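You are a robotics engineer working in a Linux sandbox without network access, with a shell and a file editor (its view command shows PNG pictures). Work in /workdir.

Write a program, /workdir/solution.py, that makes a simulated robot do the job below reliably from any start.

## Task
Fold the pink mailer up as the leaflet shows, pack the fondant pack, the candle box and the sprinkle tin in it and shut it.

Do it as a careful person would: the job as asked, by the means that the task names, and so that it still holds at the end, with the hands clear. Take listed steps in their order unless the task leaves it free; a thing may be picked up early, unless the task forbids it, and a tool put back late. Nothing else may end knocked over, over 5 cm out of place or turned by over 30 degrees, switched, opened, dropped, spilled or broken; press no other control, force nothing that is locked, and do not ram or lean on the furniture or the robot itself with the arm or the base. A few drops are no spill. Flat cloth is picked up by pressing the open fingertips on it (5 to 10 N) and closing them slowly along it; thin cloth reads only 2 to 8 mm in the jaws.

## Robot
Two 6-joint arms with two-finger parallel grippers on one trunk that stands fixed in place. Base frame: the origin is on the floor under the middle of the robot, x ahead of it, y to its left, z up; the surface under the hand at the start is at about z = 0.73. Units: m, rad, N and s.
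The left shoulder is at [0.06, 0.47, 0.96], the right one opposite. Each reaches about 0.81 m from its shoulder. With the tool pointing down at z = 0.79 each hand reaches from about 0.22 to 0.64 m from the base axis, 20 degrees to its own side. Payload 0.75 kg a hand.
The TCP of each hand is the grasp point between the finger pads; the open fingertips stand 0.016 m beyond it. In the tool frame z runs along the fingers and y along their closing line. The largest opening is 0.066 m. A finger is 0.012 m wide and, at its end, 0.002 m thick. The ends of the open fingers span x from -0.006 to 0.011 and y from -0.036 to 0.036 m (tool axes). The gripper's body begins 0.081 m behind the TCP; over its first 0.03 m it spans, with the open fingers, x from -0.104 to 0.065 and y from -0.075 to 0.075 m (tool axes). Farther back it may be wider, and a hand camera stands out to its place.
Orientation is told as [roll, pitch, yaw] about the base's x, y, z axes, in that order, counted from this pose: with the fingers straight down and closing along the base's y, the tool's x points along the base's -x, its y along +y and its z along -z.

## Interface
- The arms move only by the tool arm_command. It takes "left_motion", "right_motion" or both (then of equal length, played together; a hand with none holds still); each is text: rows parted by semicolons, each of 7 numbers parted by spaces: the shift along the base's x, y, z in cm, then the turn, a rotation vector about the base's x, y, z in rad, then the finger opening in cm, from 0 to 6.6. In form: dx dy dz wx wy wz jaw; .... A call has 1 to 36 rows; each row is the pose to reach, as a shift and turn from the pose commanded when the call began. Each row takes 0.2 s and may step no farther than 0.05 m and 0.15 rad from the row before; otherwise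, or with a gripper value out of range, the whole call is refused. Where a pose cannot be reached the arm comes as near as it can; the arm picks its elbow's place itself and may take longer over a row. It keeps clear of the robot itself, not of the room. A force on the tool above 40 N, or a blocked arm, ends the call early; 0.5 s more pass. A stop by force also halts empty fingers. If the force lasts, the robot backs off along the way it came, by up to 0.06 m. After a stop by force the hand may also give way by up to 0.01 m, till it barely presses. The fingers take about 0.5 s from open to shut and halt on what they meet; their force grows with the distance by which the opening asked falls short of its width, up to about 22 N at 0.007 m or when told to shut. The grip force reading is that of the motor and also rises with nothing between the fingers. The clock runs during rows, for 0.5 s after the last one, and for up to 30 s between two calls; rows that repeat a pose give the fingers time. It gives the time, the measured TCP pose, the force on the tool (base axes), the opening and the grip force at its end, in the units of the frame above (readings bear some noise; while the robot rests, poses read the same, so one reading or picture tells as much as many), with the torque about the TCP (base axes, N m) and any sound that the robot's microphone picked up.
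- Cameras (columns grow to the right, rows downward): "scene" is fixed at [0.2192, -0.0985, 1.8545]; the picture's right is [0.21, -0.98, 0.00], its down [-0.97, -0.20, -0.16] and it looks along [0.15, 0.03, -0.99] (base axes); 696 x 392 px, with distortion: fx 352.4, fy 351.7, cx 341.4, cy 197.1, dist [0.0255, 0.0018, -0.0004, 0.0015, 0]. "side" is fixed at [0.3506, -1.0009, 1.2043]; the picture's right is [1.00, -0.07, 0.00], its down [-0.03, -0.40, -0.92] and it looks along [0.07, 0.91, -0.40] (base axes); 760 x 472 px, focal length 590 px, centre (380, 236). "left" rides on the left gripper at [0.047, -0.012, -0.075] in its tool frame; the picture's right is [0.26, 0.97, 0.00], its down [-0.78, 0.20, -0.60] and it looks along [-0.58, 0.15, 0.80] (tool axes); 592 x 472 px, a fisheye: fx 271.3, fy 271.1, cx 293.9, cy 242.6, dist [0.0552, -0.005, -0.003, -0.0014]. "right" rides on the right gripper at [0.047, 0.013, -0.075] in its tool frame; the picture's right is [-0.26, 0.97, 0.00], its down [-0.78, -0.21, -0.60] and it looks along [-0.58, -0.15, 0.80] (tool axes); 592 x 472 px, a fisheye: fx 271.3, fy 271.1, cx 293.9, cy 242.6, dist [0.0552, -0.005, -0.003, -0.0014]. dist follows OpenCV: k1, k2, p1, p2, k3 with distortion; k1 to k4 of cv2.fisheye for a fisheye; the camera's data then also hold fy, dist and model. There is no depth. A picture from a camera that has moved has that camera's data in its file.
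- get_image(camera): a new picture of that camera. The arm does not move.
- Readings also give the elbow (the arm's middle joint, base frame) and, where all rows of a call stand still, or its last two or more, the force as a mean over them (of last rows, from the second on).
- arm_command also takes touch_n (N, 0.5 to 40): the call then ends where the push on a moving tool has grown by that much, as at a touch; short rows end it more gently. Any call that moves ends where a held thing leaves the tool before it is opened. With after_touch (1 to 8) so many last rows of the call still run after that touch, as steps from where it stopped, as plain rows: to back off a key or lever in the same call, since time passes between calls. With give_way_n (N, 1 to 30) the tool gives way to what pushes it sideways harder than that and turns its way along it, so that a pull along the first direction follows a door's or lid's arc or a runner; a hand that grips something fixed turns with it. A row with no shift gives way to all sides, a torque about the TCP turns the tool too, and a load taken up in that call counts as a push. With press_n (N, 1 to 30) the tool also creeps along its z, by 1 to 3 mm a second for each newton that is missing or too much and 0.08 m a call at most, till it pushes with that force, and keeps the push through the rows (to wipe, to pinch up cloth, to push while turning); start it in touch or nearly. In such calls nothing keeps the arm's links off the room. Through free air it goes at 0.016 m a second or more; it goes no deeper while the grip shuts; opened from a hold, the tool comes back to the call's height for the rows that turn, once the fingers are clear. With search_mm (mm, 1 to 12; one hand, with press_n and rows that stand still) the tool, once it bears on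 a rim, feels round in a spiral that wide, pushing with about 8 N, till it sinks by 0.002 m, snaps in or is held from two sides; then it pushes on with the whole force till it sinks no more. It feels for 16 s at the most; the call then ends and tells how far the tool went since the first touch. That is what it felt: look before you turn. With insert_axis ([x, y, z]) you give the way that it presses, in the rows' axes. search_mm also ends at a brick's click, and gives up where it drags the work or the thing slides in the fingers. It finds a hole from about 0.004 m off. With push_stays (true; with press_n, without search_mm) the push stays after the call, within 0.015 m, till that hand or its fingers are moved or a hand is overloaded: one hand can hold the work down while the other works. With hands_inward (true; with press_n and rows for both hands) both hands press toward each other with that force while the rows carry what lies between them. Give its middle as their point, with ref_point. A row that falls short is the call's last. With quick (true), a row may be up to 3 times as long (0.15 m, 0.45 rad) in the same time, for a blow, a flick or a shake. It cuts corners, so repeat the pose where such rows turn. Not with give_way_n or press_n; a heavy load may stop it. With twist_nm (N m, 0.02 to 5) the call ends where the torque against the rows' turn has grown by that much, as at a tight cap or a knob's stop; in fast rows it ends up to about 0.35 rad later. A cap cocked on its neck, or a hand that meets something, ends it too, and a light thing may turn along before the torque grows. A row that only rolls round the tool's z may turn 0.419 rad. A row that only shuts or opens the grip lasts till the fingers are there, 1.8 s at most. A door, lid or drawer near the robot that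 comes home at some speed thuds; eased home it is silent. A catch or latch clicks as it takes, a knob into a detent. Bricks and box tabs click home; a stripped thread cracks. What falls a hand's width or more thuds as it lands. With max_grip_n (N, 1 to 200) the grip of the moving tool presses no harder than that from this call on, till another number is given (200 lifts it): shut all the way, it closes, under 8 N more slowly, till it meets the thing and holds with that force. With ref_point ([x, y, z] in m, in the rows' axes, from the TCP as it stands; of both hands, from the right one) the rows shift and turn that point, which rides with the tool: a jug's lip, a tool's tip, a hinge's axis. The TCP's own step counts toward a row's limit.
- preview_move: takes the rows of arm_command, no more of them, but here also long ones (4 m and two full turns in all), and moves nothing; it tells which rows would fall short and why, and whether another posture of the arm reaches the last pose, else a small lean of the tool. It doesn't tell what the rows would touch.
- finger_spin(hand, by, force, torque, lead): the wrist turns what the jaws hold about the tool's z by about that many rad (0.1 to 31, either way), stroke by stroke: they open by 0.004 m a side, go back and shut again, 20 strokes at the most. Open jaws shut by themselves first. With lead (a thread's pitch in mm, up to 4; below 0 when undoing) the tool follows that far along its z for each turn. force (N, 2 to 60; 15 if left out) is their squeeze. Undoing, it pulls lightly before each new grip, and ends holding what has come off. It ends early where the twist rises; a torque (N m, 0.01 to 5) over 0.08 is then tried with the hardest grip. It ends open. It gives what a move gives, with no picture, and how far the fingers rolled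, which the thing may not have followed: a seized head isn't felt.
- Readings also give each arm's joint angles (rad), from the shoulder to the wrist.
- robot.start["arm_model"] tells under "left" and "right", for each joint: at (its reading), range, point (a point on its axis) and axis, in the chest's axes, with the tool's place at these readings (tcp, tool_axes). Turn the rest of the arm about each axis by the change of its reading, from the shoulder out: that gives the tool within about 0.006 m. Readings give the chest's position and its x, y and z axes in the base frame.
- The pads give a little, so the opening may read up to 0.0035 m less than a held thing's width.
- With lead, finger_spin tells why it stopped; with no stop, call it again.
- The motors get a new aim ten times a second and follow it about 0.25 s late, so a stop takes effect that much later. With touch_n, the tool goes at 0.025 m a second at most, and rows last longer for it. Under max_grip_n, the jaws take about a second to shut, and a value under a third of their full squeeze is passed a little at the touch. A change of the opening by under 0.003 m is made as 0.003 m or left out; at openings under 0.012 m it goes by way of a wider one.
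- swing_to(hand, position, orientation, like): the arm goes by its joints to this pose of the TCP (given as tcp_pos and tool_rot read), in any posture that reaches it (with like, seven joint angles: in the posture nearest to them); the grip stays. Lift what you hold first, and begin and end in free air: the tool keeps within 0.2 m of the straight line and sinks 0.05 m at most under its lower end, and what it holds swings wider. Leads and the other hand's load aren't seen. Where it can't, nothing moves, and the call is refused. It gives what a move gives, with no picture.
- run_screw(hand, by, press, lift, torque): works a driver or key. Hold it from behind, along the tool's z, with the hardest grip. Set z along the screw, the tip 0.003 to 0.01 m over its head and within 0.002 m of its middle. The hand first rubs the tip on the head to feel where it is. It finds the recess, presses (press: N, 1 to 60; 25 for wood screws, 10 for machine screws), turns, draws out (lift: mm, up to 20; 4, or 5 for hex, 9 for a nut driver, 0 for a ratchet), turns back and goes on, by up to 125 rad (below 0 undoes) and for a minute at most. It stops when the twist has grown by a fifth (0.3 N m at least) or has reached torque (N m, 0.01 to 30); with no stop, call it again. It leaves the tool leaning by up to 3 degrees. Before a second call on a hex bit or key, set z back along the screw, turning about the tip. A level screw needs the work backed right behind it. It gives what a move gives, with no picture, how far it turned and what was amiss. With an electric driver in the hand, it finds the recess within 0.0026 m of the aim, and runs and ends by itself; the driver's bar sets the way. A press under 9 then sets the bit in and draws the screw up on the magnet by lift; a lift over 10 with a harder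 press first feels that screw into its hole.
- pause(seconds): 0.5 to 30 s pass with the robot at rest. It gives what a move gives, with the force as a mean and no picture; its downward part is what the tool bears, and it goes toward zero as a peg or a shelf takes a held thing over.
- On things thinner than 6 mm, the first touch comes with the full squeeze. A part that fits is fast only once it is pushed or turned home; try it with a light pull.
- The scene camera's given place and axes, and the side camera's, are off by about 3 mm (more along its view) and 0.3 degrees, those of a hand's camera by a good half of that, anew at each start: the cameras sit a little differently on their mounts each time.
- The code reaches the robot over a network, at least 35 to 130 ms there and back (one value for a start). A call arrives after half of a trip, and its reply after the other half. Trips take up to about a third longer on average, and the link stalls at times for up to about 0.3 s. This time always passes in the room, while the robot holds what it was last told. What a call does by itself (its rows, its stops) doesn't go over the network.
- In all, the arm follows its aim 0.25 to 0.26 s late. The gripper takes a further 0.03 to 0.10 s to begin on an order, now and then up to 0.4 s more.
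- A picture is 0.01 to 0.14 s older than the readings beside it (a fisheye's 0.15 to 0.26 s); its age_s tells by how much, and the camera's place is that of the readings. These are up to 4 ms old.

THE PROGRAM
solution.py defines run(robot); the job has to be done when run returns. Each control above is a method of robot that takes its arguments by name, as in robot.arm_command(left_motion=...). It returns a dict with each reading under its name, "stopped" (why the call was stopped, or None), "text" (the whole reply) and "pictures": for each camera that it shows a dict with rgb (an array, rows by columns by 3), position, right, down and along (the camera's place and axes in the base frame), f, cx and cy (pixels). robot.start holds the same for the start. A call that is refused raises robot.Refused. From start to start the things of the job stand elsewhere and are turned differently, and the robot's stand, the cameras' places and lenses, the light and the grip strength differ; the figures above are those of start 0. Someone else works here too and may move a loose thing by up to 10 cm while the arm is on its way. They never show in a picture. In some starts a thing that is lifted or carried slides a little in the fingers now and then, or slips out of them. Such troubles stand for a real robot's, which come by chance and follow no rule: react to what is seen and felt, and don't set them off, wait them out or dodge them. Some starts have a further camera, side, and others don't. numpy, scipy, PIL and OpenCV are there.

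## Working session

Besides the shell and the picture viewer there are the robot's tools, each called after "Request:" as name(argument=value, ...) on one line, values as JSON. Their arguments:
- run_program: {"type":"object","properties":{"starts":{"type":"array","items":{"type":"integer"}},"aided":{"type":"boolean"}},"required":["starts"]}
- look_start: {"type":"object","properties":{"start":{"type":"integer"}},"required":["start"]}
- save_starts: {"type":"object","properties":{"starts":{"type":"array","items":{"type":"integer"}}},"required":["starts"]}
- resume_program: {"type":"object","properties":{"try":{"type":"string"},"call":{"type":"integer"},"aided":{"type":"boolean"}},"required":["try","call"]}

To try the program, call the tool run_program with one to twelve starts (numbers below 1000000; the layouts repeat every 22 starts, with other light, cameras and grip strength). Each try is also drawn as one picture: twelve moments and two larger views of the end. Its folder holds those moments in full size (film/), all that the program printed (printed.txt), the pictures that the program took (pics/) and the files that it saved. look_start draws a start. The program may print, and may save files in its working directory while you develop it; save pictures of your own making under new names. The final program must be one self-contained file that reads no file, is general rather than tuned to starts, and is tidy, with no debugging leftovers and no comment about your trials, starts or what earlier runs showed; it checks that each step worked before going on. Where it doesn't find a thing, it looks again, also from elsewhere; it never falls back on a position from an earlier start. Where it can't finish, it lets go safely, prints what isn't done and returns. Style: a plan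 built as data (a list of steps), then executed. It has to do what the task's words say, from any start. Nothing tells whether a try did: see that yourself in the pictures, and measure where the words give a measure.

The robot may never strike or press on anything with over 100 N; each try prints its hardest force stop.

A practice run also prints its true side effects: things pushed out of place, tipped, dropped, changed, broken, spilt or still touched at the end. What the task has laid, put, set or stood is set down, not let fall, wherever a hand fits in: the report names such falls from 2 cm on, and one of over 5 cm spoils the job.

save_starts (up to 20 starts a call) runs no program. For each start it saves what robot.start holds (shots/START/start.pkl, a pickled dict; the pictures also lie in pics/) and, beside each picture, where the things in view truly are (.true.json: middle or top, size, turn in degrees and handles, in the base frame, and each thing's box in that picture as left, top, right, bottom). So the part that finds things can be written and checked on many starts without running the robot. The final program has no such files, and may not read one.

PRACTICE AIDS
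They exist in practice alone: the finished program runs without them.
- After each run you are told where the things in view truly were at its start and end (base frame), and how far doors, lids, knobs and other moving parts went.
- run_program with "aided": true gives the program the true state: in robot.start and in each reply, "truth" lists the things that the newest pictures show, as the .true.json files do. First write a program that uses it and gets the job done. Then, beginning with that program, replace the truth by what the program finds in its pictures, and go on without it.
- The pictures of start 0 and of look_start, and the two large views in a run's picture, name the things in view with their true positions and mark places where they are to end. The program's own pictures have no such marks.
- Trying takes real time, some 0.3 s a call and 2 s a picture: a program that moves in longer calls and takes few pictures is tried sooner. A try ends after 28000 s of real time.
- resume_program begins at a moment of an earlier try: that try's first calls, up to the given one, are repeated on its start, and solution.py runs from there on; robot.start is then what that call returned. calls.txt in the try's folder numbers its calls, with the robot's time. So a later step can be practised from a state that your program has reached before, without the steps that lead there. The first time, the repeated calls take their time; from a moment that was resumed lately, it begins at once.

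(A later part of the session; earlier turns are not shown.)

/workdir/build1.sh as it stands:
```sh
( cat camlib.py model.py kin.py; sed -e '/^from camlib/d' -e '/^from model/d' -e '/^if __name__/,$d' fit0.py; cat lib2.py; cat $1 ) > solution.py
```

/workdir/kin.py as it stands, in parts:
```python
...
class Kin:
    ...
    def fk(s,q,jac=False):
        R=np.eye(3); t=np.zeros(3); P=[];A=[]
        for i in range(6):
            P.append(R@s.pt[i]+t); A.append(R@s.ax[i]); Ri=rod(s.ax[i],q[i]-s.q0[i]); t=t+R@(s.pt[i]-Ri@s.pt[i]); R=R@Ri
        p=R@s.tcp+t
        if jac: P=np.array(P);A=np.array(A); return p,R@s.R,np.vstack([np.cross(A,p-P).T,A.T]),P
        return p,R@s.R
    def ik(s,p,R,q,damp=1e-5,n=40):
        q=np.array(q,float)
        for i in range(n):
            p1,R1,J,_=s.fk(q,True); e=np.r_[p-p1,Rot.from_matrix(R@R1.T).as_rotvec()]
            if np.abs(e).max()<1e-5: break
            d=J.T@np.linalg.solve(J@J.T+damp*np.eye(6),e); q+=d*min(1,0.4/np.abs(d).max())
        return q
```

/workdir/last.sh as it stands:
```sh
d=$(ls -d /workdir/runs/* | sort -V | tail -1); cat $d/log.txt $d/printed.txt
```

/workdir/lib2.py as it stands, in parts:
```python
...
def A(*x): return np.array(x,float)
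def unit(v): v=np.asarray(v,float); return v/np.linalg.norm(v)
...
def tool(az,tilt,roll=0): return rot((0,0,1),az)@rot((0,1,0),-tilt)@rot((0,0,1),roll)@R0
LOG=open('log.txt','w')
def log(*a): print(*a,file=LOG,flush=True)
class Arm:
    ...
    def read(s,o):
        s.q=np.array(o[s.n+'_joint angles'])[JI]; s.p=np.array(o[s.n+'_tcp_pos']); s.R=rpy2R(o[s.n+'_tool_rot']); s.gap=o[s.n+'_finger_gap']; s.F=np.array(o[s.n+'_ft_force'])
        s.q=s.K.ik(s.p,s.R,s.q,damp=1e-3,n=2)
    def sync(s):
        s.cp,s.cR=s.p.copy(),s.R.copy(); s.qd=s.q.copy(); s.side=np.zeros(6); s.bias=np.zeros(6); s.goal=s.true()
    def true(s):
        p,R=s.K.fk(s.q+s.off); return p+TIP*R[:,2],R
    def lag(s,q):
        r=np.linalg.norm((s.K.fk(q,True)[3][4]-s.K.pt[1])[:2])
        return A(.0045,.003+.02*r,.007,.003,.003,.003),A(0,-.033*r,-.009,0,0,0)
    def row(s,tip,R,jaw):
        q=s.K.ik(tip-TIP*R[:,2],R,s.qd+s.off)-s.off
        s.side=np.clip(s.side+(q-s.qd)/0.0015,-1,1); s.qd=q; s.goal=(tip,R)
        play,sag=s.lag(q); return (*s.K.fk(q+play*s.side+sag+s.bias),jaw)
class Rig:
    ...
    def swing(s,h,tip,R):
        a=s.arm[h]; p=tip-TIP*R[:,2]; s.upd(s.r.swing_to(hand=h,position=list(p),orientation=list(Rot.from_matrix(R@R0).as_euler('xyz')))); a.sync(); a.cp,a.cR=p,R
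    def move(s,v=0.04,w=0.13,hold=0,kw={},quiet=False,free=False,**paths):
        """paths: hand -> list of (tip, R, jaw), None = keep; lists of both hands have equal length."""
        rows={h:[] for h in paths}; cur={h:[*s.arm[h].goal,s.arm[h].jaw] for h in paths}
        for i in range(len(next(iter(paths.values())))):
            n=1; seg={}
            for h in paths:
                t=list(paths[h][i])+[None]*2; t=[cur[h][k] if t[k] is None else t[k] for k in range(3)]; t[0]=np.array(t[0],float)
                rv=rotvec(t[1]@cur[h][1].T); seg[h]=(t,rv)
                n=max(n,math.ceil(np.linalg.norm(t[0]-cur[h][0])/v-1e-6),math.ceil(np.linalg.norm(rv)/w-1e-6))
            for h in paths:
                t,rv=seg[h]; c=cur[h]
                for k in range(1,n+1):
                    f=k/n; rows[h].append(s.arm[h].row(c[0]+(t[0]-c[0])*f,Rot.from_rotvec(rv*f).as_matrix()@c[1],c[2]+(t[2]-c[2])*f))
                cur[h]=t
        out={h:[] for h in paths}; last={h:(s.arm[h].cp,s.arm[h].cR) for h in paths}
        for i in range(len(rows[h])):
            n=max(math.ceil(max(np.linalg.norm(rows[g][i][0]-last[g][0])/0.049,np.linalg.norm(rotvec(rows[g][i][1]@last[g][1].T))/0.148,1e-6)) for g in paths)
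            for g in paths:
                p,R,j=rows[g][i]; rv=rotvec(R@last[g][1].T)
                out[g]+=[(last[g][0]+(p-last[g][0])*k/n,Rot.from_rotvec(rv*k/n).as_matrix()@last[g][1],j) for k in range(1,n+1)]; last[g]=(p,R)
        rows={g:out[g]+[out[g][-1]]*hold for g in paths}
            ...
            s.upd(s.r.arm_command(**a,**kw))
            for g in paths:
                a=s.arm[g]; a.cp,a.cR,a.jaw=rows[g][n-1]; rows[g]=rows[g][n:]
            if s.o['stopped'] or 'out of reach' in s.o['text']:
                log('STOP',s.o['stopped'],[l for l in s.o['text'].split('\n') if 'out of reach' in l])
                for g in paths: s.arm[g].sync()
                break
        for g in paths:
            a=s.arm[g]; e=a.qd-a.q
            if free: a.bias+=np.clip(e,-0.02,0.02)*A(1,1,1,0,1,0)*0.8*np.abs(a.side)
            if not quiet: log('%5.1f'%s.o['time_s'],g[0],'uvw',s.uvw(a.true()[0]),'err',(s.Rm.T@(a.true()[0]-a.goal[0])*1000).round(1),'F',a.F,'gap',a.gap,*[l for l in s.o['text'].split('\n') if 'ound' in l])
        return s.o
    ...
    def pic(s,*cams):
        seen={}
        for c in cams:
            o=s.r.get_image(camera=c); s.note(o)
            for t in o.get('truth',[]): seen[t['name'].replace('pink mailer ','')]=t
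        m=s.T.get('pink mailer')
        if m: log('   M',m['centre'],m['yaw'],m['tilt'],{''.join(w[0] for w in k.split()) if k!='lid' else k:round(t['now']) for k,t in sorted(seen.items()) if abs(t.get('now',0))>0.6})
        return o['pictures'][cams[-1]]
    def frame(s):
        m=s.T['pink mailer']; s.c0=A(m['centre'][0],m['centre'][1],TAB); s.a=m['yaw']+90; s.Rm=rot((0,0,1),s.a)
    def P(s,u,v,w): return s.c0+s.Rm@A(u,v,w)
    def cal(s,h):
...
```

```bash
cd /workdir && head -c 1500 runs/013_start2/calls.txt; python3 -c "
import pickle
d=pickle.load(open('shots/2/start.pkl','rb')); print(d.keys()); print(d['arm_model']['left'])"
```

```text
1 0.1 s get_image
2 1.3 s swing_to
3 3.2 s swing_to
4 4.5 s arm_command
5 4.6 s get_image
6 5.6 s arm_command
7 6.9 s arm_command
8 8.7 s arm_command
9 8.7 s get_image
10 10.1 s arm_command
11 10.2 s get_image
12 11.8 s arm_command
13 11.8 s get_image
14 13.8 s arm_command
15 13.9 s get_image
16 15.5 s arm_command
17 15.5 s get_image
18 15.6 s get_image
19 17.1 s arm_command
20 17.2 s get_image
21 17.2 s get_image
22 19.2 s arm_command
23 19.2 s get_image
24 19.3 s get_image
25 21.2 s arm_command
26 21.3 s get_image
27 21.3 s get_image
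28 23.5 s arm_command
29 23.5 s get_image
30 23.6 s get_image
31 25.7 s arm_command
32 25.8 s get_image
33 25.8 s get_image
34 27.8 s arm_command
35 27.8 s get_image
36 27.9 s get_image
37 38.4 s pause
38 38.5 s get_image
dict_keys(['stopped', 'text', 'time_s', 'left_tcp_pos', 'left_tool_rot', 'left_ft_force', 'left_wrist_torque', 'left_finger_gap', 'left_finger_force', 'left_joint angles', 'left_elbow', 'right_tcp_pos', 'right_tool_rot', 'right_ft_force', 'right_wrist_torque', 'right_finger_gap', 'right_finger_force', 'right_joint angles', 'right_elbow', 'chest position', 'chest axes', 'pictures', 'arm_model'])
{'at': [0.39828, 0.14259, 0.0, 1.72281, -0.00017, 1.29591, 0.39549], 'range': [[-3.05433, 3.05433], [-1.81514, 1.22173], [0.0, 0.0], [0.03491, 3.10669], [-3.05433, 3.05433], [-1.8326, 2.19911], [-3.05433, 3.05433]], 'point': [[0.06, 0.47, -0.048], [0.06, 0.47, 0.0], [0.06, 0.47, 0.0], [0.1536, 0.4306, 0.2885], [0.33, 0.3564, 0.2304], [0.4182, 0.3192, 0.2014], [0.4163, 0.3201, 0.0966]], 'axis': [[0.0, 0.0, -1.0], [0.3879, 0.9217, 0.0], [0.0, 0.0, 0.0], [0.3879, 0.9217, 0.0], [-0.882, 0.3712, 0.2904], [0.3879, 0.9217, 0.0002], [0.0181, -0.0078, 0.9998]], 'slides': [False, False, False, False, False, False, False], 'tcp': [0.4147, 0.3208, 0.0016], 'tool_axes': [[-0.9998, 0.0021, 0.0174], [0.0022, 1.0, 0.0078], [-0.0174, 0.0078, -0.9998]]}
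```

```bash
cd /workdir && python3 - <<'E'
s=open('lib2.py').read()
s=s.replace("s.F=np.array(o[s.n+'_ft_force'])","s.F=np.array(o[s.n+'_ft_force']); s.Tq=np.array(o[s.n+'_wrist_torque'])")
s=s.replace("""            a=s.arm[g]; e=a.qd-a.q
""","""            a=s.arm[g]; e=a.qd-a.q
            REC.append((g,a.K.ik(a.cp,a.cR,a.q),a.q.copy(),a.K.fk(a.q,True)[2].T@np.r_[a.F,a.Tq],a.side.copy())); pickle.dump(REC,open('rec.pkl','wb'))
""")
s=s.replace("LOG=open","REC=[]\nLOG=open")
open('lib2.py','w').write(s)
E
cat > e.py <<'E'
def run(robot):
    g=Rig(robot); g.pic('side'); g.frame()
    g.swing('left',g.P(0,0.26,0.14),tool(g.a-90,0,90)); g.swing('right',g.P(0.02,-0.06,0.14),tool(0,0))
    g.move(right=[(g.P(0.02,-0.06,0.08),)],hold=2,free=True); g.cal('right')
    g.move(right=[(g.P(0.02,-0.06,0.02),None,0)],free=True); g.move(right=[(g.P(0.02,-0.06,-0.004),)],v=0.008)
    R=tool(g.a-90,10,90); y=R[:,1]*np.sign(R[2,1])*0.034; F=lambda *q:g.P(*q)+y
    g.move(left=[(F(0,0.26,0.06),R)],hold=2,free=True); g.cal('left')
    g.move(left=[(F(0,0.255,0.012),)],hold=2,free=True); g.cal('left'); log('y',g.Rm.T@y)
    g.move(left=[(F(0,0.25,0.0),)],v=0.004,hold=2)
    g.move(left=[(F(0,0.235,0.0),)],v=0.003,hold=2)
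    g.move(left=[(F(0,0.22,0.0),)],v=0.003,hold=2); g.cal('left')
    for k,(v,w) in enumerate([(0.22,0.01),(0.218,0.02),(0.212,0.035),(0.20,0.05),(0.18,0.06),(0.16,0.06),(0.13,0.06)]):
        g.move(left=[(F(0,v,w),)],v=0.004,hold=2); g.pic('side','left')
    g.move(left=[(F(0,0.28,0.08),)],v=0.02,hold=2); g.pic('side','left')
    robot.pause(seconds=10); g.pic('side')
E
sh build1.sh e.py
```

```text
(no output)
```

Request:
run_program(starts=[2], aided=true)

```text
start 2: the program ran to its end; ended at 43 s after 41 calls; force stops 0; side effects: kit box is still touched; picture: runs/014_start2/film.png
truly, at the start (base frame, m): pink mailer middle [0.278, -0.087, 0.731], turned -104.0 degrees; fondant pack middle [0.436, 0.239, 0.746], turned -142.0 degrees; pink mailer inside top [0.282, -0.088, 0.733], turned -104.0 degrees; candle box middle [0.498, 0.173, 0.746], turned -133.0 degrees; sprinkle tin middle [0.375, 0.305, 0.746], turned -137.0 degrees; goods board middle [0.436, 0.239, 0.734], turned -137.0 degrees; pink mailer left back ear middle [0.399, 0.003, 0.731], turned to 0.0 degrees (shut 90.0, open 0.0); pink mailer back wall middle [0.371, -0.111, 0.731], turned to -0.0 degrees (shut 90.0, open 0.0); pink mailer left outer wall middle [0.311, 0.039, 0.731], turned to -0.0 degrees (shut 90.0, open 0.0); pink mailer left wall top middle [0.321, 0.078, 0.731], turned to 0.0 degrees (shut 90.0, open 0.0); pink mailer left lid wing middle [0.489, -0.028, 0.731], turned to 0.0 degrees (shut 90.0, open 0.0); pink mailer lid middle [0.462, -0.134, 0.731], turned to -0.0 degrees (shut 90.0, open 0.0); pink mailer left inner wall middle [0.33, 0.116, 0.731], turned to 0.0 degrees (shut 90.0, open 0.0); pink mailer left front ear middle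 [0.216, 0.049, 0.731], turned to -0.0 degrees (shut 90.0, open 0.0); pink mailer front wall middle [0.186, -0.063, 0.731], turned to 0.0 degrees (shut 90.0, open 0.0); pink mailer right back ear middle [0.341, -0.223, 0.731], turned to 0.0 degrees (shut 90.0, open 0.0)
truly, at the end (base frame, m): pink mailer middle [0.281, -0.088, 0.731], turned -105.0 degrees; fondant pack middle [0.436, 0.239, 0.746], turned -142.0 degrees; pink mailer inside top [0.284, -0.089, 0.733], turned -105.0 degrees; candle box middle [0.498, 0.173, 0.746], turned -133.0 degrees; sprinkle tin middle [0.375, 0.305, 0.746], turned -137.0 degrees; pink mailer right outer wall middle [0.246, -0.213, 0.732], turned to 0.0 degrees (shut 90.0, open 0.0); pink mailer left inner wall middle [0.331, 0.094, 0.765], turned to 62.7 degrees (shut 90.0, open 0.0); pink mailer back wall middle [0.373, -0.113, 0.731], turned to 0.0 degrees (shut 90.0, open 0.0); pink mailer right back ear middle [0.34, -0.225, 0.732], turned to 0.0 degrees (shut 90.0, open 0.0); pink mailer right wall top middle [0.235, -0.251, 0.732], turned to -0.0 degrees (shut 90.0, open 0.0); pink mailer left wall top middle [0.326, 0.076, 0.733], turned to 1.3 degrees (shut 90.0, open 0.0); pink mailer front wall middle [0.189, -0.062, 0.732], turned to 0.0 degrees (shut 90.0, open 0.0); pink mailer right front ear middle [0.159, -0.175, 0.732], turned to 0.0 degrees (shut 90.0, open 0.0); pink mailer right inner wall middle [0.225, -0.289, 0.732], turned to -0.0 degrees (shut 90.0, open 0.0); pink mailer left outer wall middle [0.315, 0.038, 0.732], turned to 0.7 degrees (shut 90.0, open 0.0); goods board middle [0.436, 0.239, 0.734], turned -137.0 degrees
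truly, parts that move: pink mailer left back ear turns from 90 (shut) to 0 (open) degrees: 0 at the start, 0 to 0 on the way, 0 at the end; pink mailer back wall turns from 90 (shut) to 0 (open) degrees: -0 at the start, -0 to -0 on the way, 0 at the end; pink mailer left outer wall turns from 90 (shut) to 0 (open) degrees: -0 at the start, -0 to 2.6 on the way, 0.7 at the end; pink mailer left wall top turns from 90 (shut) to 0 (open) degrees: 0 at the start, 0 to 10.5 on the way, 1.3 at the end; pink mailer left lid wing turns from 90 (shut) to 0 (open) degrees: 0 at the start, 0 to 0 on the way, 0 at the end; pink mailer lid turns from 90 (shut) to 0 (open) degrees: -0 at the start, -0 to -0 on the way, -0 at the end; pink mailer left inner wall turns from 90 (shut) to 0 (open) degrees: 0 at the start, 0 to 119.3 on the way, 62.7 at the end; pink mailer left front ear turns from 90 (shut) to 0 (open) degrees: -0 at the start, -0 to -0 on the way, 0 at the end
```

```bash
cd /workdir && sh last.sh | cut -c1-200
```

```text
   M [0.278, -0.087, 0.731] -104.0 0 {}
  4.5 r uvw [ 18.5 -58.4  78.9] err [-1.5  1.6 -1.1] F [0.  2.1 3.9] gap 0.0659
   cal right 202 [ 1.5 -6.1  3.2] [-1.1  1.3 -3.9] uvw [ 20.9 -64.3  82.2]
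  5.6 r uvw [ 20.9 -60.1  22. ] err [ 0.9 -0.1  2. ] F [-2.7 -5.7  2.7] gap 0.0
  6.7 r uvw [ 21.7 -57.7   5.4] err [1.7 2.3 9.4] F [ -6.  -10.5  24.3] gap 0.0
  8.1 l uvw [ -1.4 225.8  65.6] err [-1.4 -0.7 -0.3] F [ 0.1 -2.   4.8] gap 0.0659
   cal left 151 [-3.   1.4  1.5] [0.6 0.5 0.1] uvw [ -4.7 226.6  67.1]
  9.5 l uvw [ -0.2 222.5  17.9] err [-0.2  1.  -0. ] F [-5.2  6.   4.8] gap 0.0659
   cal left 92 [ 0.1  0.4 -0.3] [-0.2  0.1 -0.1] uvw [ -0.3 222.8  17.5]
y [-0.     -0.0335  0.0059]
 11.4 l uvw [  0.7 217.2   6.5] err [0.7 0.7 0.6] F [-7.4  9.   8.1] gap 0.0659
 13.4 l uvw [  3.3 213.7   6. ] err [ 3.3 12.2  0.1] F [-7.9 15.8 12.8] gap 0.0659
 15.3 l uvw [  5.1 211.    5.1] err [ 5.1 24.4 -0.8] F [-11.9  26.6  19.9] gap 0.0661
   cal left 87 [ 0.5 -0.1  0.2] [ 0.  -0.1  0. ] uvw [  4.7 210.7   5.2]
 17.0 l uvw [  4.6 210.4   6.2] err [ 4.6 23.9 -9.8] F [ 4.   7.7 -6.5] gap 0.0659
   M [0.279, -0.087, 0.731] -104.0 0 {}
 18.6 l uvw [  5.  210.4  14.2] err [  5.   25.9 -11.7] F [ 1.3 12.1 -6.5] gap 0.0659
   M [0.279, -0.087, 0.731] -105.0 0 {'low': 3, 'lwt': 1}
 20.7 l uvw [  7.2 205.9  32.3] err [ 7.2 27.4 -8.6] F [ 0.  16.7 -3.7] gap 0.0659
   M [0.279, -0.087, 0.731] -105.0 0 {'liw': 11, 'lwt': 10}
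 22.7 l uvw [ 10.2 192.1  54. ] err [10.2 25.5 -1.9] F [-3.  17.   3.1] gap 0.0659
   M [0.28, -0.088, 0.731] -105.0 0 {'liw': 31, 'lwt': 10}
 25.0 l uvw [  8.3 146.6  78.5] err [ 8.3  0.  12.6] F [-4.6  8.  16.9] gap 0.0659
   M [0.28, -0.088, 0.731] -105.0 0 {'liw': 84}
 27.0 l uvw [  7.1 120.3  77.3] err [ 7.1 -6.2 11.4] F [-2.1  4.9 10.3] gap 0.0655
   M [0.28, -0.088, 0.731] -105.0 0 {'liw': 106}
 29.7 l uvw [ 6.5 98.2 67. ] err [6.5 1.7 1.1] F [-3.   9.6  3.6] gap 0.0659
   M [0.28, -0.088, 0.731] -105.0 0 {'liw': 119, 'lwt': 6}
 32.4 l uvw [  2.2 247.1  84.3] err [ 2.2  0.6 -1.6] F [ 7.8 -8.2 -3.6] gap 0.0659
   M [0.28, -0.088, 0.731] -105.0 0 {'liw': 63, 'low': 1, 'lwt': 1}
   M [0.281, -0.088, 0.731] -105.0 0 {'liw': 63, 'low': 1, 'lwt': 1}
```

```bash
cd /workdir && python3 - <<'E'
import pickle,numpy as np
np.set_printoptions(precision=1,suppress=True,linewidth=200)
R=pickle.load(open('runs/014_start2/rec.pkl','rb'))
for g,qc,q,t,s in R: print(g[0],(qc-q)*1000,np.round(t,2).tolist(),s)
E
I=3,4,5,6,7,8 python3 mont.py left 3 0.7
```

```text
r [-10.   -6.6   1.    0.6  -0.9  -9. ] [0.34, -1.59, -1.38, 0.33, -0.15, 0.13] [-1.   1.   1.  -0.1 -1.  -1. ]
r [  1.9  -2.9  -8.8   4.  -11.   -5.2] [-0.29, 0.26, 2.23, -0.24, 1.37, -0.1] [ 1.   1.  -0.9  1.  -1.   1. ]
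r [  3.4  18.3  -7.3   3.4 -26.9  -8.1] [-0.5, -6.69, 1.12, -0.04, 2.93, 0.12] [ 1.   1.  -1.   1.  -1.   0.1]
l [-7.8 -2.4 -2.9  3.8 -4.3 -5.3] [0.46, -2.19, -1.67, 0.32, -0.24, 0.06] [-1.  1.  1.  1. -1. -1.]
l [  4.   -1.3 -19.2   1.4  -3.9  -6.8] [0.05, -0.38, 2.38, -0.09, 1.6, 0.08] [ 1.  1. -1.  1. -1. -1.]
l [  7.1  -1.3 -16.8   0.2  -8.2   7. ] [-0.0, -1.17, 3.08, -0.24, 2.07, 0.06] [ 1.  1. -1.  1. -1.  1.]
l [ 27.    2.5 -24.9  11.9 -11.8  -3.7] [-1.81, -1.93, 4.49, -0.76, 3.15, 0.2] [ 1.  1. -1. -1.  1.  1.]
l [ 48.4   4.7 -31.5  23.6 -30.5  -6.9] [-3.52, -2.71, 7.5, -1.54, 5.26, 0.33] [ 1.  1. -1. -1.  1.  1.]
l [ 43.6 -40.6 -28.6  18.4 -14.8   3.1] [-3.51, 4.06, 3.22, -1.34, 0.9, 0.02] [ 0.3 -1.  -1.  -1.   1.   1. ]
l [ 50.9 -42.3 -33.8  16.2  -8.4   6.8] [-3.8, 4.52, 4.77, -1.56, 1.35, -0.03] [ 1. -1. -1. -1.  1.  1.]
l [ 54.2 -35.  -33.4  20.6 -15.2  -0.1] [-4.69, 4.03, 5.93, -1.93, 2.27, 0.02] [ 1. -1. -1. -1.  1.  1.]
l [ 53.5 -20.5 -33.4  19.2 -15.7   0.7] [-3.66, 1.19, 5.15, -1.62, 2.9, 0.05] [ 1. -1. -1. -1.  1.  1.]
l [12.5 16.4 -4.4  5.1 -8.4 -6.6] [-0.24, -6.31, -0.7, -0.2, 2.08, 0.08] [ 1.  1. -1. -1.  1.  1.]
l [ 3.  11.8 -4.4 -0.2 11.2  1.9] [-0.27, -4.46, -1.07, -0.14, 0.78, -0.08] [ 1.  1. -1. -1.  1.  1.]
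l [ 12.1  -4.2 -11.8   4.2   7.    2.9] [-0.92, -0.53, 2.21, -0.5, 1.72, -0.12] [ 1.  1. -1. -1.  1.  1.]
l [ -0.7 -28.1  -4.4  -0.7   5.    0.4] [-0.16, 0.21, -3.27, 0.17, -2.01, 0.04] [-1. -1.  1.  1. -1. -1.]
/workdir/runs/014_start2 (660, 1242, 3)
```

View /workdir/v/a.png

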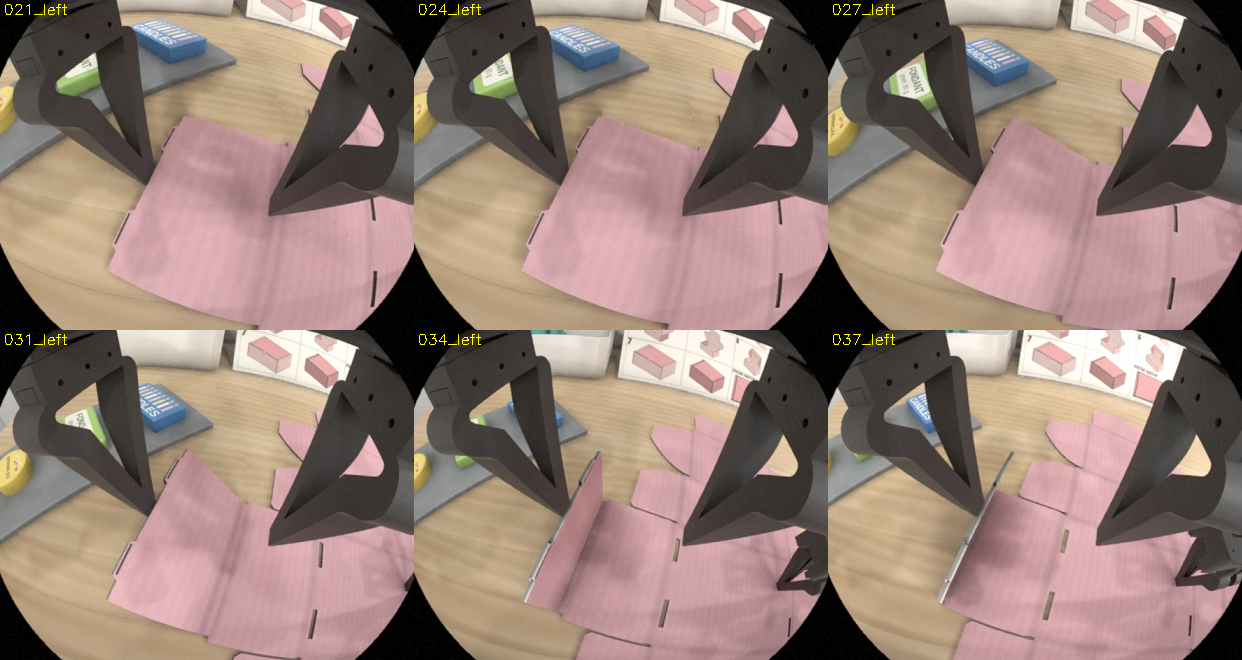

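```bash
cd /workdir
python3 - <<'E'
s=open('lib2.py').read()
s=s.replace("def row(s,tip,R,jaw):","def row(s,tip,R,jaw,F):")
s=s.replace("play,sag=s.lag(q); return (*s.K.fk(q+play*s.side+sag+s.bias),jaw)",
"J=s.K.fk(q,True)[2]; dq=J.T@np.r_[F,np.cross(TIP*R[:,2],F)]/KP; s.push=F\n        play,sag=s.lag(q); return (*s.K.fk(q+play*s.side+sag+s.bias+dq),jaw)")
s=s.replace("REC=[]","REC=[]; KP=np.array([75,185,210,80,120,20.])")
s=s.replace("s.goal=s.true()\n","s.goal=s.true(); s.push=np.zeros(3)\n")
s=s.replace("[*s.arm[h].goal,s.arm[h].jaw]","[*s.arm[h].goal,s.arm[h].jaw,s.arm[h].push]")
s=s.replace("t=list(paths[h][i])+[None]*2; t=[cur[h][k] if t[k] is None else t[k] for k in range(3)]; t[0]=np.array(t[0],float)","t=list(paths[h][i])+[None]*3; t=[cur[h][k] if t[k] is None else t[k] for k in range(4)]; t[0]=np.array(t[0],float); t[3]=np.array(t[3],float)")
s=s.replace("math.ceil(np.linalg.norm(rv)/w-1e-6))","math.ceil(np.linalg.norm(rv)/w-1e-6),math.ceil(np.linalg.norm(t[3]-cur[h][3])/3-1e-6))")
s=s.replace("c[2]+(t[2]-c[2])*f))","c[2]+(t[2]-c[2])*f,c[3]+(t[3]-c[3])*f))")
s=s.replace("else k:round(t['now'])","else k:round(t['now'],1)")
open('lib2.py','w').write(s)
E
cat > e.py <<'E'
def run(robot):
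    g=Rig(robot); g.pic('side'); g.frame(); V=lambda *f:g.Rm@A(*f); O=A(0,0,0)
    g.swing('left',g.P(0,0.26,0.14),tool(g.a-90,0,90)); g.swing('right',g.P(0.02,-0.06,0.14),tool(0,0))
    g.move(right=[(g.P(0.02,-0.06,0.08),)],hold=2,free=True,quiet=True); g.cal('right')
    g.move(right=[(g.P(0.02,-0.06,0.02),None,0)],free=True,quiet=True); g.move(right=[(g.P(0.02,-0.06,0.003),),(None,None,None,V(0,0,-12))],v=0.008)
    R=tool(g.a-90,10,90); y=R[:,1]*np.sign(R[2,1])*0.034; F=lambda *q:g.P(*q)+y
    g.move(left=[(F(0,0.26,0.06),R)],hold=2,free=True,quiet=True); g.cal('left')
    g.move(left=[(F(0,0.255,0.012),)],hold=2,free=True,quiet=True)
    g.move(left=[(F(0,0.25,0.0),)],v=0.004,hold=2)
    g.move(left=[(F(0,0.2445,0.0),None,None,V(0,-6,0))],v=0.003,hold=2)
    arc=lambda t,r=0.0715:(0,0.173+r*math.cos(t*D),0.0015+r*math.sin(t*D))
    rad=lambda t,f:V(0,-f*math.cos(t*D),-f*math.sin(t*D))
    for T in ((5,15),(30,45),(60,75,90)):
        g.move(left=[(F(*arc(t)),None,None,rad(t,6)) for t in T],v=0.004,hold=1); g.pic('side')
    g.move(left=[(F(0,0.173,0.09),None,None,O),(F(0,0.26,0.09),)],v=0.02,hold=2,quiet=True); g.pic('side')
    for tt,dw in ((110,0),(110,10),(130,0),(150,0),(175,0),(175,10)):
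        log('TO',tt,dw)
        g.move(left=[(g.P(0,0.25,0.10),tool(g.a-90,0,90),0),(g.P(0,0.24,0.04),)],quiet=True)
        g.move(left=[(g.P(*arc(t,0.06))+V(0,0.004,0.002),) for t in list(range(70,tt,15))+[tt]],v=0.015,hold=1); g.pic('side')
        if dw: robot.pause(seconds=dw)
        g.move(left=[(g.P(*arc(t,0.065))+V(0,0.004,0.002),) for t in range(tt,60,-20)]+[(g.P(0,0.25,0.06),)],v=0.02,hold=1,quiet=True); g.pic('side')
    robot.pause(seconds=30); g.pic('side')
E
sh build1.sh e.py
```

```text
(no output)
```

Request:
run_program(starts=[2], aided=true)

```text
start 2: the program ran to its end; ended at 123 s after 54 calls; force stops 0; side effects: kit box is still touched; picture: runs/015_start2/film.png
truly, at the start (base frame, m): pink mailer middle [0.278, -0.087, 0.731], turned -104.0 degrees; fondant pack middle [0.436, 0.239, 0.746], turned -142.0 degrees; pink mailer inside top [0.282, -0.088, 0.733], turned -104.0 degrees; candle box middle [0.498, 0.173, 0.746], turned -133.0 degrees; sprinkle tin middle [0.375, 0.305, 0.746], turned -137.0 degrees; goods board middle [0.436, 0.239, 0.734], turned -137.0 degrees; pink mailer left back ear middle [0.399, 0.003, 0.731], turned to 0.0 degrees (shut 90.0, open 0.0); pink mailer back wall middle [0.371, -0.111, 0.731], turned to -0.0 degrees (shut 90.0, open 0.0); pink mailer left outer wall middle [0.311, 0.039, 0.731], turned to -0.0 degrees (shut 90.0, open 0.0); pink mailer left wall top middle [0.321, 0.078, 0.731], turned to 0.0 degrees (shut 90.0, open 0.0); pink mailer left lid wing middle [0.489, -0.028, 0.731], turned to 0.0 degrees (shut 90.0, open 0.0); pink mailer lid middle [0.462, -0.134, 0.731], turned to -0.0 degrees (shut 90.0, open 0.0); pink mailer left inner wall middle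 [0.33, 0.116, 0.731], turned to 0.0 degrees (shut 90.0, open 0.0); pink mailer left front ear middle [0.216, 0.049, 0.731], turned to -0.0 degrees (shut 90.0, open 0.0); pink mailer front wall middle [0.186, -0.063, 0.731], turned to 0.0 degrees (shut 90.0, open 0.0); pink mailer right back ear middle [0.341, -0.223, 0.731], turned to 0.0 degrees (shut 90.0, open 0.0)
truly, at the end (base frame, m): pink mailer middle [0.279, -0.086, 0.731], turned -104.0 degrees; fondant pack middle [0.436, 0.239, 0.746], turned -142.0 degrees; pink mailer inside top [0.283, -0.087, 0.733], turned -104.0 degrees; candle box middle [0.498, 0.173, 0.746], turned -133.0 degrees; sprinkle tin middle [0.375, 0.305, 0.746], turned -137.0 degrees; pink mailer right outer wall middle [0.247, -0.212, 0.732], turned to 0.0 degrees (shut 90.0, open 0.0); pink mailer right back ear middle [0.341, -0.222, 0.732], turned to 0.0 degrees (shut 90.0, open 0.0); pink mailer back wall middle [0.372, -0.11, 0.731], turned to 0.0 degrees (shut 90.0, open 0.0); pink mailer left inner wall middle [0.319, 0.072, 0.768], turned to 92.5 degrees (shut 90.0, open 0.0); pink mailer left wall top middle [0.321, 0.078, 0.732], turned to 12.5 degrees (shut 90.0, open 0.0); pink mailer right wall top middle [0.237, -0.251, 0.732], turned to -0.0 degrees (shut 90.0, open 0.0); pink mailer right front ear middle [0.159, -0.175, 0.732], turned to 0.0 degrees (shut 90.0, open 0.0); pink mailer front wall middle [0.187, -0.062, 0.732], turned to 0.0 degrees (shut 90.0, open 0.0); goods board middle [0.436, 0.239, 0.734], turned -137.0 degrees; pink mailer left outer wall middle [0.311, 0.04, 0.731], turned to -0.0 degrees (shut 90.0, open 0.0); pink mailer right inner wall middle [0.227, -0.289, 0.732], turned to -0.0 degrees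 (shut 90.0, open 0.0)
truly, parts that move: pink mailer left back ear turns from 90 (shut) to 0 (open) degrees: 0 at the start, 0 to 0 on the way, 0 at the end; pink mailer back wall turns from 90 (shut) to 0 (open) degrees: -0 at the start, -0 to -0 on the way, 0 at the end; pink mailer left outer wall turns from 90 (shut) to 0 (open) degrees: -0 at the start, -0 to 2.1 on the way, -0 at the end; pink mailer left wall top turns from 90 (shut) to 0 (open) degrees: 0 at the start, 0 to 25.9 on the way, 12.5 at the end; pink mailer left lid wing turns from 90 (shut) to 0 (open) degrees: 0 at the start, 0 to 0 on the way, 0 at the end; pink mailer lid turns from 90 (shut) to 0 (open) degrees: -0 at the start, -0 to -0 on the way, -0 at the end; pink mailer left inner wall turns from 90 (shut) to 0 (open) degrees: 0 at the start, 0 to 154.1 on the way, 92.5 at the end; pink mailer left front ear turns from 90 (shut) to 0 (open) degrees: -0 at the start, -0 to -0 on the way, 0 at the end
```

```bash
cd /workdir && sh last.sh | cut -c1-200
```

```text
   M [0.278, -0.087, 0.731] -104.0 0 {}
   cal right 201 [ 1.4 -6.5  3.3] [-1.1  1.3 -3.9] uvw [ 20.8 -64.7  82.4]
  7.6 r uvw [ 21.2 -59.    5.5] err [1.2 1.  2.5] F [-0.4 -1.1 28.7] gap 0.0
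   cal left 151 [-2.1  1.3  2. ] [0.5 0.8 0. ] uvw [ -4.5 226.8  67.1]
 12.1 l uvw [  0.6 217.3   7.3] err [0.6 0.8 1.4] F [-7.4 10.2  7.5] gap 0.0659
 13.5 l uvw [  0.1 210.6   7.2] err [ 0.1 -0.4  1.3] F [-5.5 14.6  5.3] gap 0.0659
 15.4 l uvw [ -0.1 209.6  22.6] err [-0.1  1.  -3.3] F [ 4.4  3.5 -5.9] gap 0.0659
   M [0.279, -0.087, 0.731] -104.0 0 {'liw': 3.8, 'low': 2.1, 'lwt': 3.8}
 18.3 l uvw [  0.1 195.2  53.5] err [ 0.1  5.2 -4.5] F [ 0.2  7.4 -2.3] gap 0.0659
   M [0.279, -0.087, 0.731] -104.0 0 {'liw': 18.9, 'lwt': 19.3}
 22.1 l uvw [ -0.9 138.1  79.7] err [-0.9 -1.4  0.8] F [-5.2  8.5 13.6] gap 0.0657
   M [0.279, -0.087, 0.731] -104.0 0 {'liw': 88.1, 'lwt': 4.1}
   M [0.279, -0.087, 0.731] -104.0 0 {'liw': 42.5, 'lwt': 6.1}
TO 110 0
 28.5 l uvw [  1.4 157.3  59.8] err [ 1.4  0.8 -0.1] F [-4.7 10.3  3.7] gap 0.0
   M [0.279, -0.087, 0.731] -104.0 0 {'liw': 94.5, 'lwt': 14.4}
   M [0.279, -0.087, 0.731] -104.0 0 {'liw': 47.0, 'lwt': 6.6}
TO 110 10
 34.7 l uvw [  1.2 158.7  58.5] err [ 1.2  2.2 -1.4] F [-5.6 10.8  2.5] gap 0.0
   M [0.279, -0.087, 0.731] -104.0 0 {'liw': 94.5, 'lwt': 14.0}
   M [0.279, -0.086, 0.731] -104.0 0 {'liw': 55.1, 'lwt': 6.7}
TO 130 0
 52.0 l uvw [  1.2 141.7  47.9] err [ 1.2  3.3 -1.6] F [-6.2 11.6  2.9] gap 0.0
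   M [0.279, -0.086, 0.731] -104.0 0 {'liw': 114.0, 'lwt': 14.3}
   M [0.279, -0.086, 0.731] -104.0 0 {'liw': 60.1, 'low': 0.7, 'lwt': 6.7}
TO 150 0
 59.8 l uvw [  1.9 127.7  32. ] err [ 1.9  2.6 -1.5] F [-4.6 11.4  4. ] gap 0.0
   M [0.279, -0.086, 0.731] -104.0 0 {'liw': 136.7, 'lwt': 14.3}
   M [0.279, -0.086, 0.731] -104.0 0 {'liw': 70.1, 'low': 0.7, 'lwt': 6.8}
TO 175 0
 68.5 l uvw [  1.9 120.1   7.3] err [ 1.9  2.9 -1.5] F [-4.9 12.2  6.9] gap 0.0
   M [0.279, -0.086, 0.731] -104.0 0 {'liw': 154.1, 'lwt': 25.8}
   M [0.279, -0.086, 0.731] -104.0 0 {'liw': 82.0, 'lwt': 9.6}
TO 175 10
 77.8 l uvw [  2.1 119.3   7.2] err [ 2.1  2.1 -1.5] F [-6.1 13.8  7.4] gap 0.0
   M [0.279, -0.086, 0.731] -104.0 0 {'liw': 154.1, 'lwt': 25.9}
   M [0.279, -0.086, 0.731] -104.0 0 {'liw': 92.5, 'lwt': 12.6}
   M [0.279, -0.086, 0.731] -104.0 0 {'liw': 92.5, 'lwt': 12.5}
```

```bash
cd /workdir
cat >> lib2.py <<'E'
def ori(z,y):
    z=unit(z); y=np.array(y,float); y=unit(y-z*(y@z)); return np.c_[np.cross(y,z),y,z]
def cs(t): return math.cos(t*D),math.sin(t*D)
E
cat > e.py <<'E'
def run(robot):
    g=Rig(robot); g.pic('side'); g.frame(); V=lambda *f:g.Rm@A(*f); O=A(0,0,0)
    def lif(u,v,w,t,F=O):
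        c,s=cs(t); R=g.Rm@ori((-s,0,-c),(c,0,-s)); return (g.P(u,v,w)-R[:,1]*0.033,R,0.066,F)
    g.swing('left',g.P(0,0.08,0.14),tool(g.a-90,20,0)); g.swing('right',*lif(0.135,-0.11,0.14,10)[:2])
    g.move(left=[(g.P(-0.02,0.05,0.07),tool(g.a-90,30,0))],hold=2,free=True,quiet=True); g.cal('left')
    g.move(left=[(g.P(-0.02,0.03,0.02),tool(g.a-90,42,0),0.06)],free=True,quiet=True); g.move(left=[(g.P(-0.02,0.03,0.007),),(None,None,None,V(0,0,-12))],v=0.008)
    g.move(right=[lif(0.135,-0.11,0.06,10)],hold=2,free=True,quiet=True); g.cal('right')
    g.move(right=[lif(0.134,-0.111,0.012,10)],hold=2,free=True,quiet=True); g.cal('right')
    g.move(right=[lif(0.134,-0.111,0.0,10)],v=0.004,hold=2)
    g.move(right=[lif(0.1287,-0.111,0.0,10,V(-5,0,0))],v=0.003,hold=2); g.pic('side','right')
    for T in ((5,15),(25,35),(45,55),(65,75,90)):
        g.move(right=[lif(0.059+0.0697*cs(t)[0],-0.111,0.001+0.0697*cs(t)[1],10-0.6*t,-5*V(cs(t)[0],0,cs(t)[1])) for t in T],v=0.004,hold=2); g.pic('side','right','left')
    g.move(right=[lif(0.059,-0.12,0.08,-44),lif(0.059,-0.22,0.09,-44)],v=0.02,hold=2,quiet=True); g.pic('side')
E
sh build1.sh e.py
```

```text
(no output)
```

Request:
run_program(starts=[2], aided=true)

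```text
start 2: the program crashed; ended at 0 s after 2 calls; force stops 0; side effects: none; picture: runs/016_start2/film.png
truly, at the start (base frame, m): pink mailer middle [0.278, -0.087, 0.731], turned -104.0 degrees; fondant pack middle [0.436, 0.239, 0.746], turned -142.0 degrees; pink mailer inside top [0.282, -0.088, 0.733], turned -104.0 degrees; candle box middle [0.498, 0.173, 0.746], turned -133.0 degrees; sprinkle tin middle [0.375, 0.305, 0.746], turned -137.0 degrees; goods board middle [0.436, 0.239, 0.734], turned -137.0 degrees; pink mailer left back ear middle [0.399, 0.003, 0.731], turned to 0.0 degrees (shut 90.0, open 0.0); pink mailer back wall middle [0.371, -0.111, 0.731], turned to -0.0 degrees (shut 90.0, open 0.0); pink mailer left outer wall middle [0.311, 0.039, 0.731], turned to -0.0 degrees (shut 90.0, open 0.0); pink mailer left wall top middle [0.321, 0.078, 0.731], turned to 0.0 degrees (shut 90.0, open 0.0); pink mailer left lid wing middle [0.489, -0.028, 0.731], turned to 0.0 degrees (shut 90.0, open 0.0); pink mailer lid middle [0.462, -0.134, 0.731], turned to -0.0 degrees (shut 90.0, open 0.0); pink mailer left inner wall middle [0.33, 0.116, 0.731], turned to 0.0 degrees (shut 90.0, open 0.0); pink mailer left front ear middle [0.216, 0.049, 0.731], turned to -0.0 degrees (shut 90.0, open 0.0); pink mailer front wall middle [0.186, -0.063, 0.731], turned to 0.0 degrees (shut 90.0, open 0.0); pink mailer right back ear middle [0.341, -0.223, 0.731], turned to 0.0 degrees (shut 90.0, open 0.0)
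truly, at the end (base frame, m): pink mailer middle [0.278, -0.087, 0.731], turned -104.0 degrees; fondant pack middle [0.436, 0.239, 0.746], turned -142.0 degrees; pink mailer inside top [0.282, -0.088, 0.733], turned -104.0 degrees; candle box middle [0.498, 0.173, 0.746], turned -133.0 degrees; sprinkle tin middle [0.375, 0.305, 0.746], turned -137.0 degrees; goods board middle [0.436, 0.239, 0.734], turned -137.0 degrees; pink mailer left back ear middle [0.399, 0.003, 0.731], turned to 0.0 degrees (shut 90.0, open 0.0); pink mailer back wall middle [0.371, -0.111, 0.731], turned to -0.0 degrees (shut 90.0, open 0.0); pink mailer left outer wall middle [0.311, 0.039, 0.731], turned to -0.0 degrees (shut 90.0, open 0.0); pink mailer left wall top middle [0.321, 0.078, 0.731], turned to 0.0 degrees (shut 90.0, open 0.0); pink mailer left lid wing middle [0.489, -0.028, 0.731], turned to 0.0 degrees (shut 90.0, open 0.0); pink mailer lid middle [0.462, -0.134, 0.731], turned to -0.0 degrees (shut 90.0, open 0.0); pink mailer left inner wall middle [0.33, 0.116, 0.731], turned to 0.0 degrees (shut 90.0, open 0.0); pink mailer left front ear middle [0.216, 0.049, 0.731], turned to -0.0 degrees (shut 90.0, open 0.0); pink mailer front wall middle [0.186, -0.063, 0.731], turned to 0.0 degrees (shut 90.0, open 0.0); pink mailer right back ear middle [0.341, -0.223, 0.731], turned to 0.0 degrees (shut 90.0, open 0.0)
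truly, parts that move: pink mailer left back ear turns from 90 (shut) to 0 (open) degrees: 0 at the start, 0 to 0 on the way, 0 at the end; pink mailer back wall turns from 90 (shut) to 0 (open) degrees: -0 at the start, -0 to -0 on the way, -0 at the end; pink mailer left outer wall turns from 90 (shut) to 0 (open) degrees: -0 at the start, -0 to -0 on the way, -0 at the end; pink mailer left wall top turns from 90 (shut) to 0 (open) degrees: 0 at the start, 0 to 0 on the way, 0 at the end; pink mailer left lid wing turns from 90 (shut) to 0 (open) degrees: 0 at the start, 0 to 0 on the way, 0 at the end; pink mailer lid turns from 90 (shut) to 0 (open) degrees: -0 at the start, -0 to -0 on the way, -0 at the end; pink mailer left inner wall turns from 90 (shut) to 0 (open) degrees: 0 at the start, 0 to 0 on the way, 0 at the end; pink mailer left front ear turns from 90 (shut) to 0 (open) degrees: -0 at the start, -0 to -0 on the way, -0 at the end
Traceback (most recent call last):
  File "solution.py", line 223, in run
    g.swing('left',g.P(0,0.08,0.14),tool(g.a-90,20,0)); g.swing('right',*lif(0.135,-0.11,0.14,10)[:2])
    ~~~~~~~^^^^^^^^^^^^^^^^^^^^^^^^^^^^^^^^^^^^^^^^^^^
  File "solution.py", line 155, in swing
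    a=s.arm[h]; p=tip-TIP*R[:,2]; s.upd(s.r.swing_to(hand=h,position=list(p),orientation=list(Rot.from_matrix(R@R0).as_euler('xyz')))); a.sync(); a.cp,a.cR=p,R
                                        ~~~~~~~~~~~~^^^^^^^^^^^^^^^^^^^^^^^^^^^^^^^^^^^^^^^^^^^^^^^^^^^^^^^^^^^^^^^^^^^^^^^^^^^^^^^^^
Refused: it found no way there; nothing moved
```

```bash
cd /workdir && sh last.sh | cut -c1-200; I=1,2,3,4,5,6 python3 mont.py side 3 0.7 80 0 680 472
```

```text
   M [0.278, -0.087, 0.731] -104.0 0 {}
Traceback (most recent call last):
  File "solution.py", line 223, in run
    g.swing('left',g.P(0,0.08,0.14),tool(g.a-90,20,0)); g.swing('right',*lif(0.135,-0.11,0.14,10)[:2])
    ~~~~~~~^^^^^^^^^^^^^^^^^^^^^^^^^^^^^^^^^^^^^^^^^^^
  File "solution.py", line 155, in swing
    a=s.arm[h]; p=tip-TIP*R[:,2]; s.upd(s.r.swing_to(hand=h,position=list(p),orientation=list(Rot.from_matrix(R@R0).as_euler('xyz')))); a.sync(); a.cp,a.cR=p,R
                                        ~~~~~~~~~~~~^^^^^^^^^^^^^^^^^^^^^^^^^^^^^^^^^^^^^^^^^^^^^^^^^^^^^^^^^^^^^^^^^^^^^^^^^^^^^^^^^
Refused: it found no way there; nothing movedTraceback (most recent call last):
  File "/workdir/mont.py", line 7, in <module>
    if os.environ.get('I'): f=eval('f[%s]'%os.environ['I']) if ':' in os.environ['I'] else [f[i] for i in eval(os.environ['I']+',')]
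                                                                                            ~^^^
IndexError: list index out of range
```

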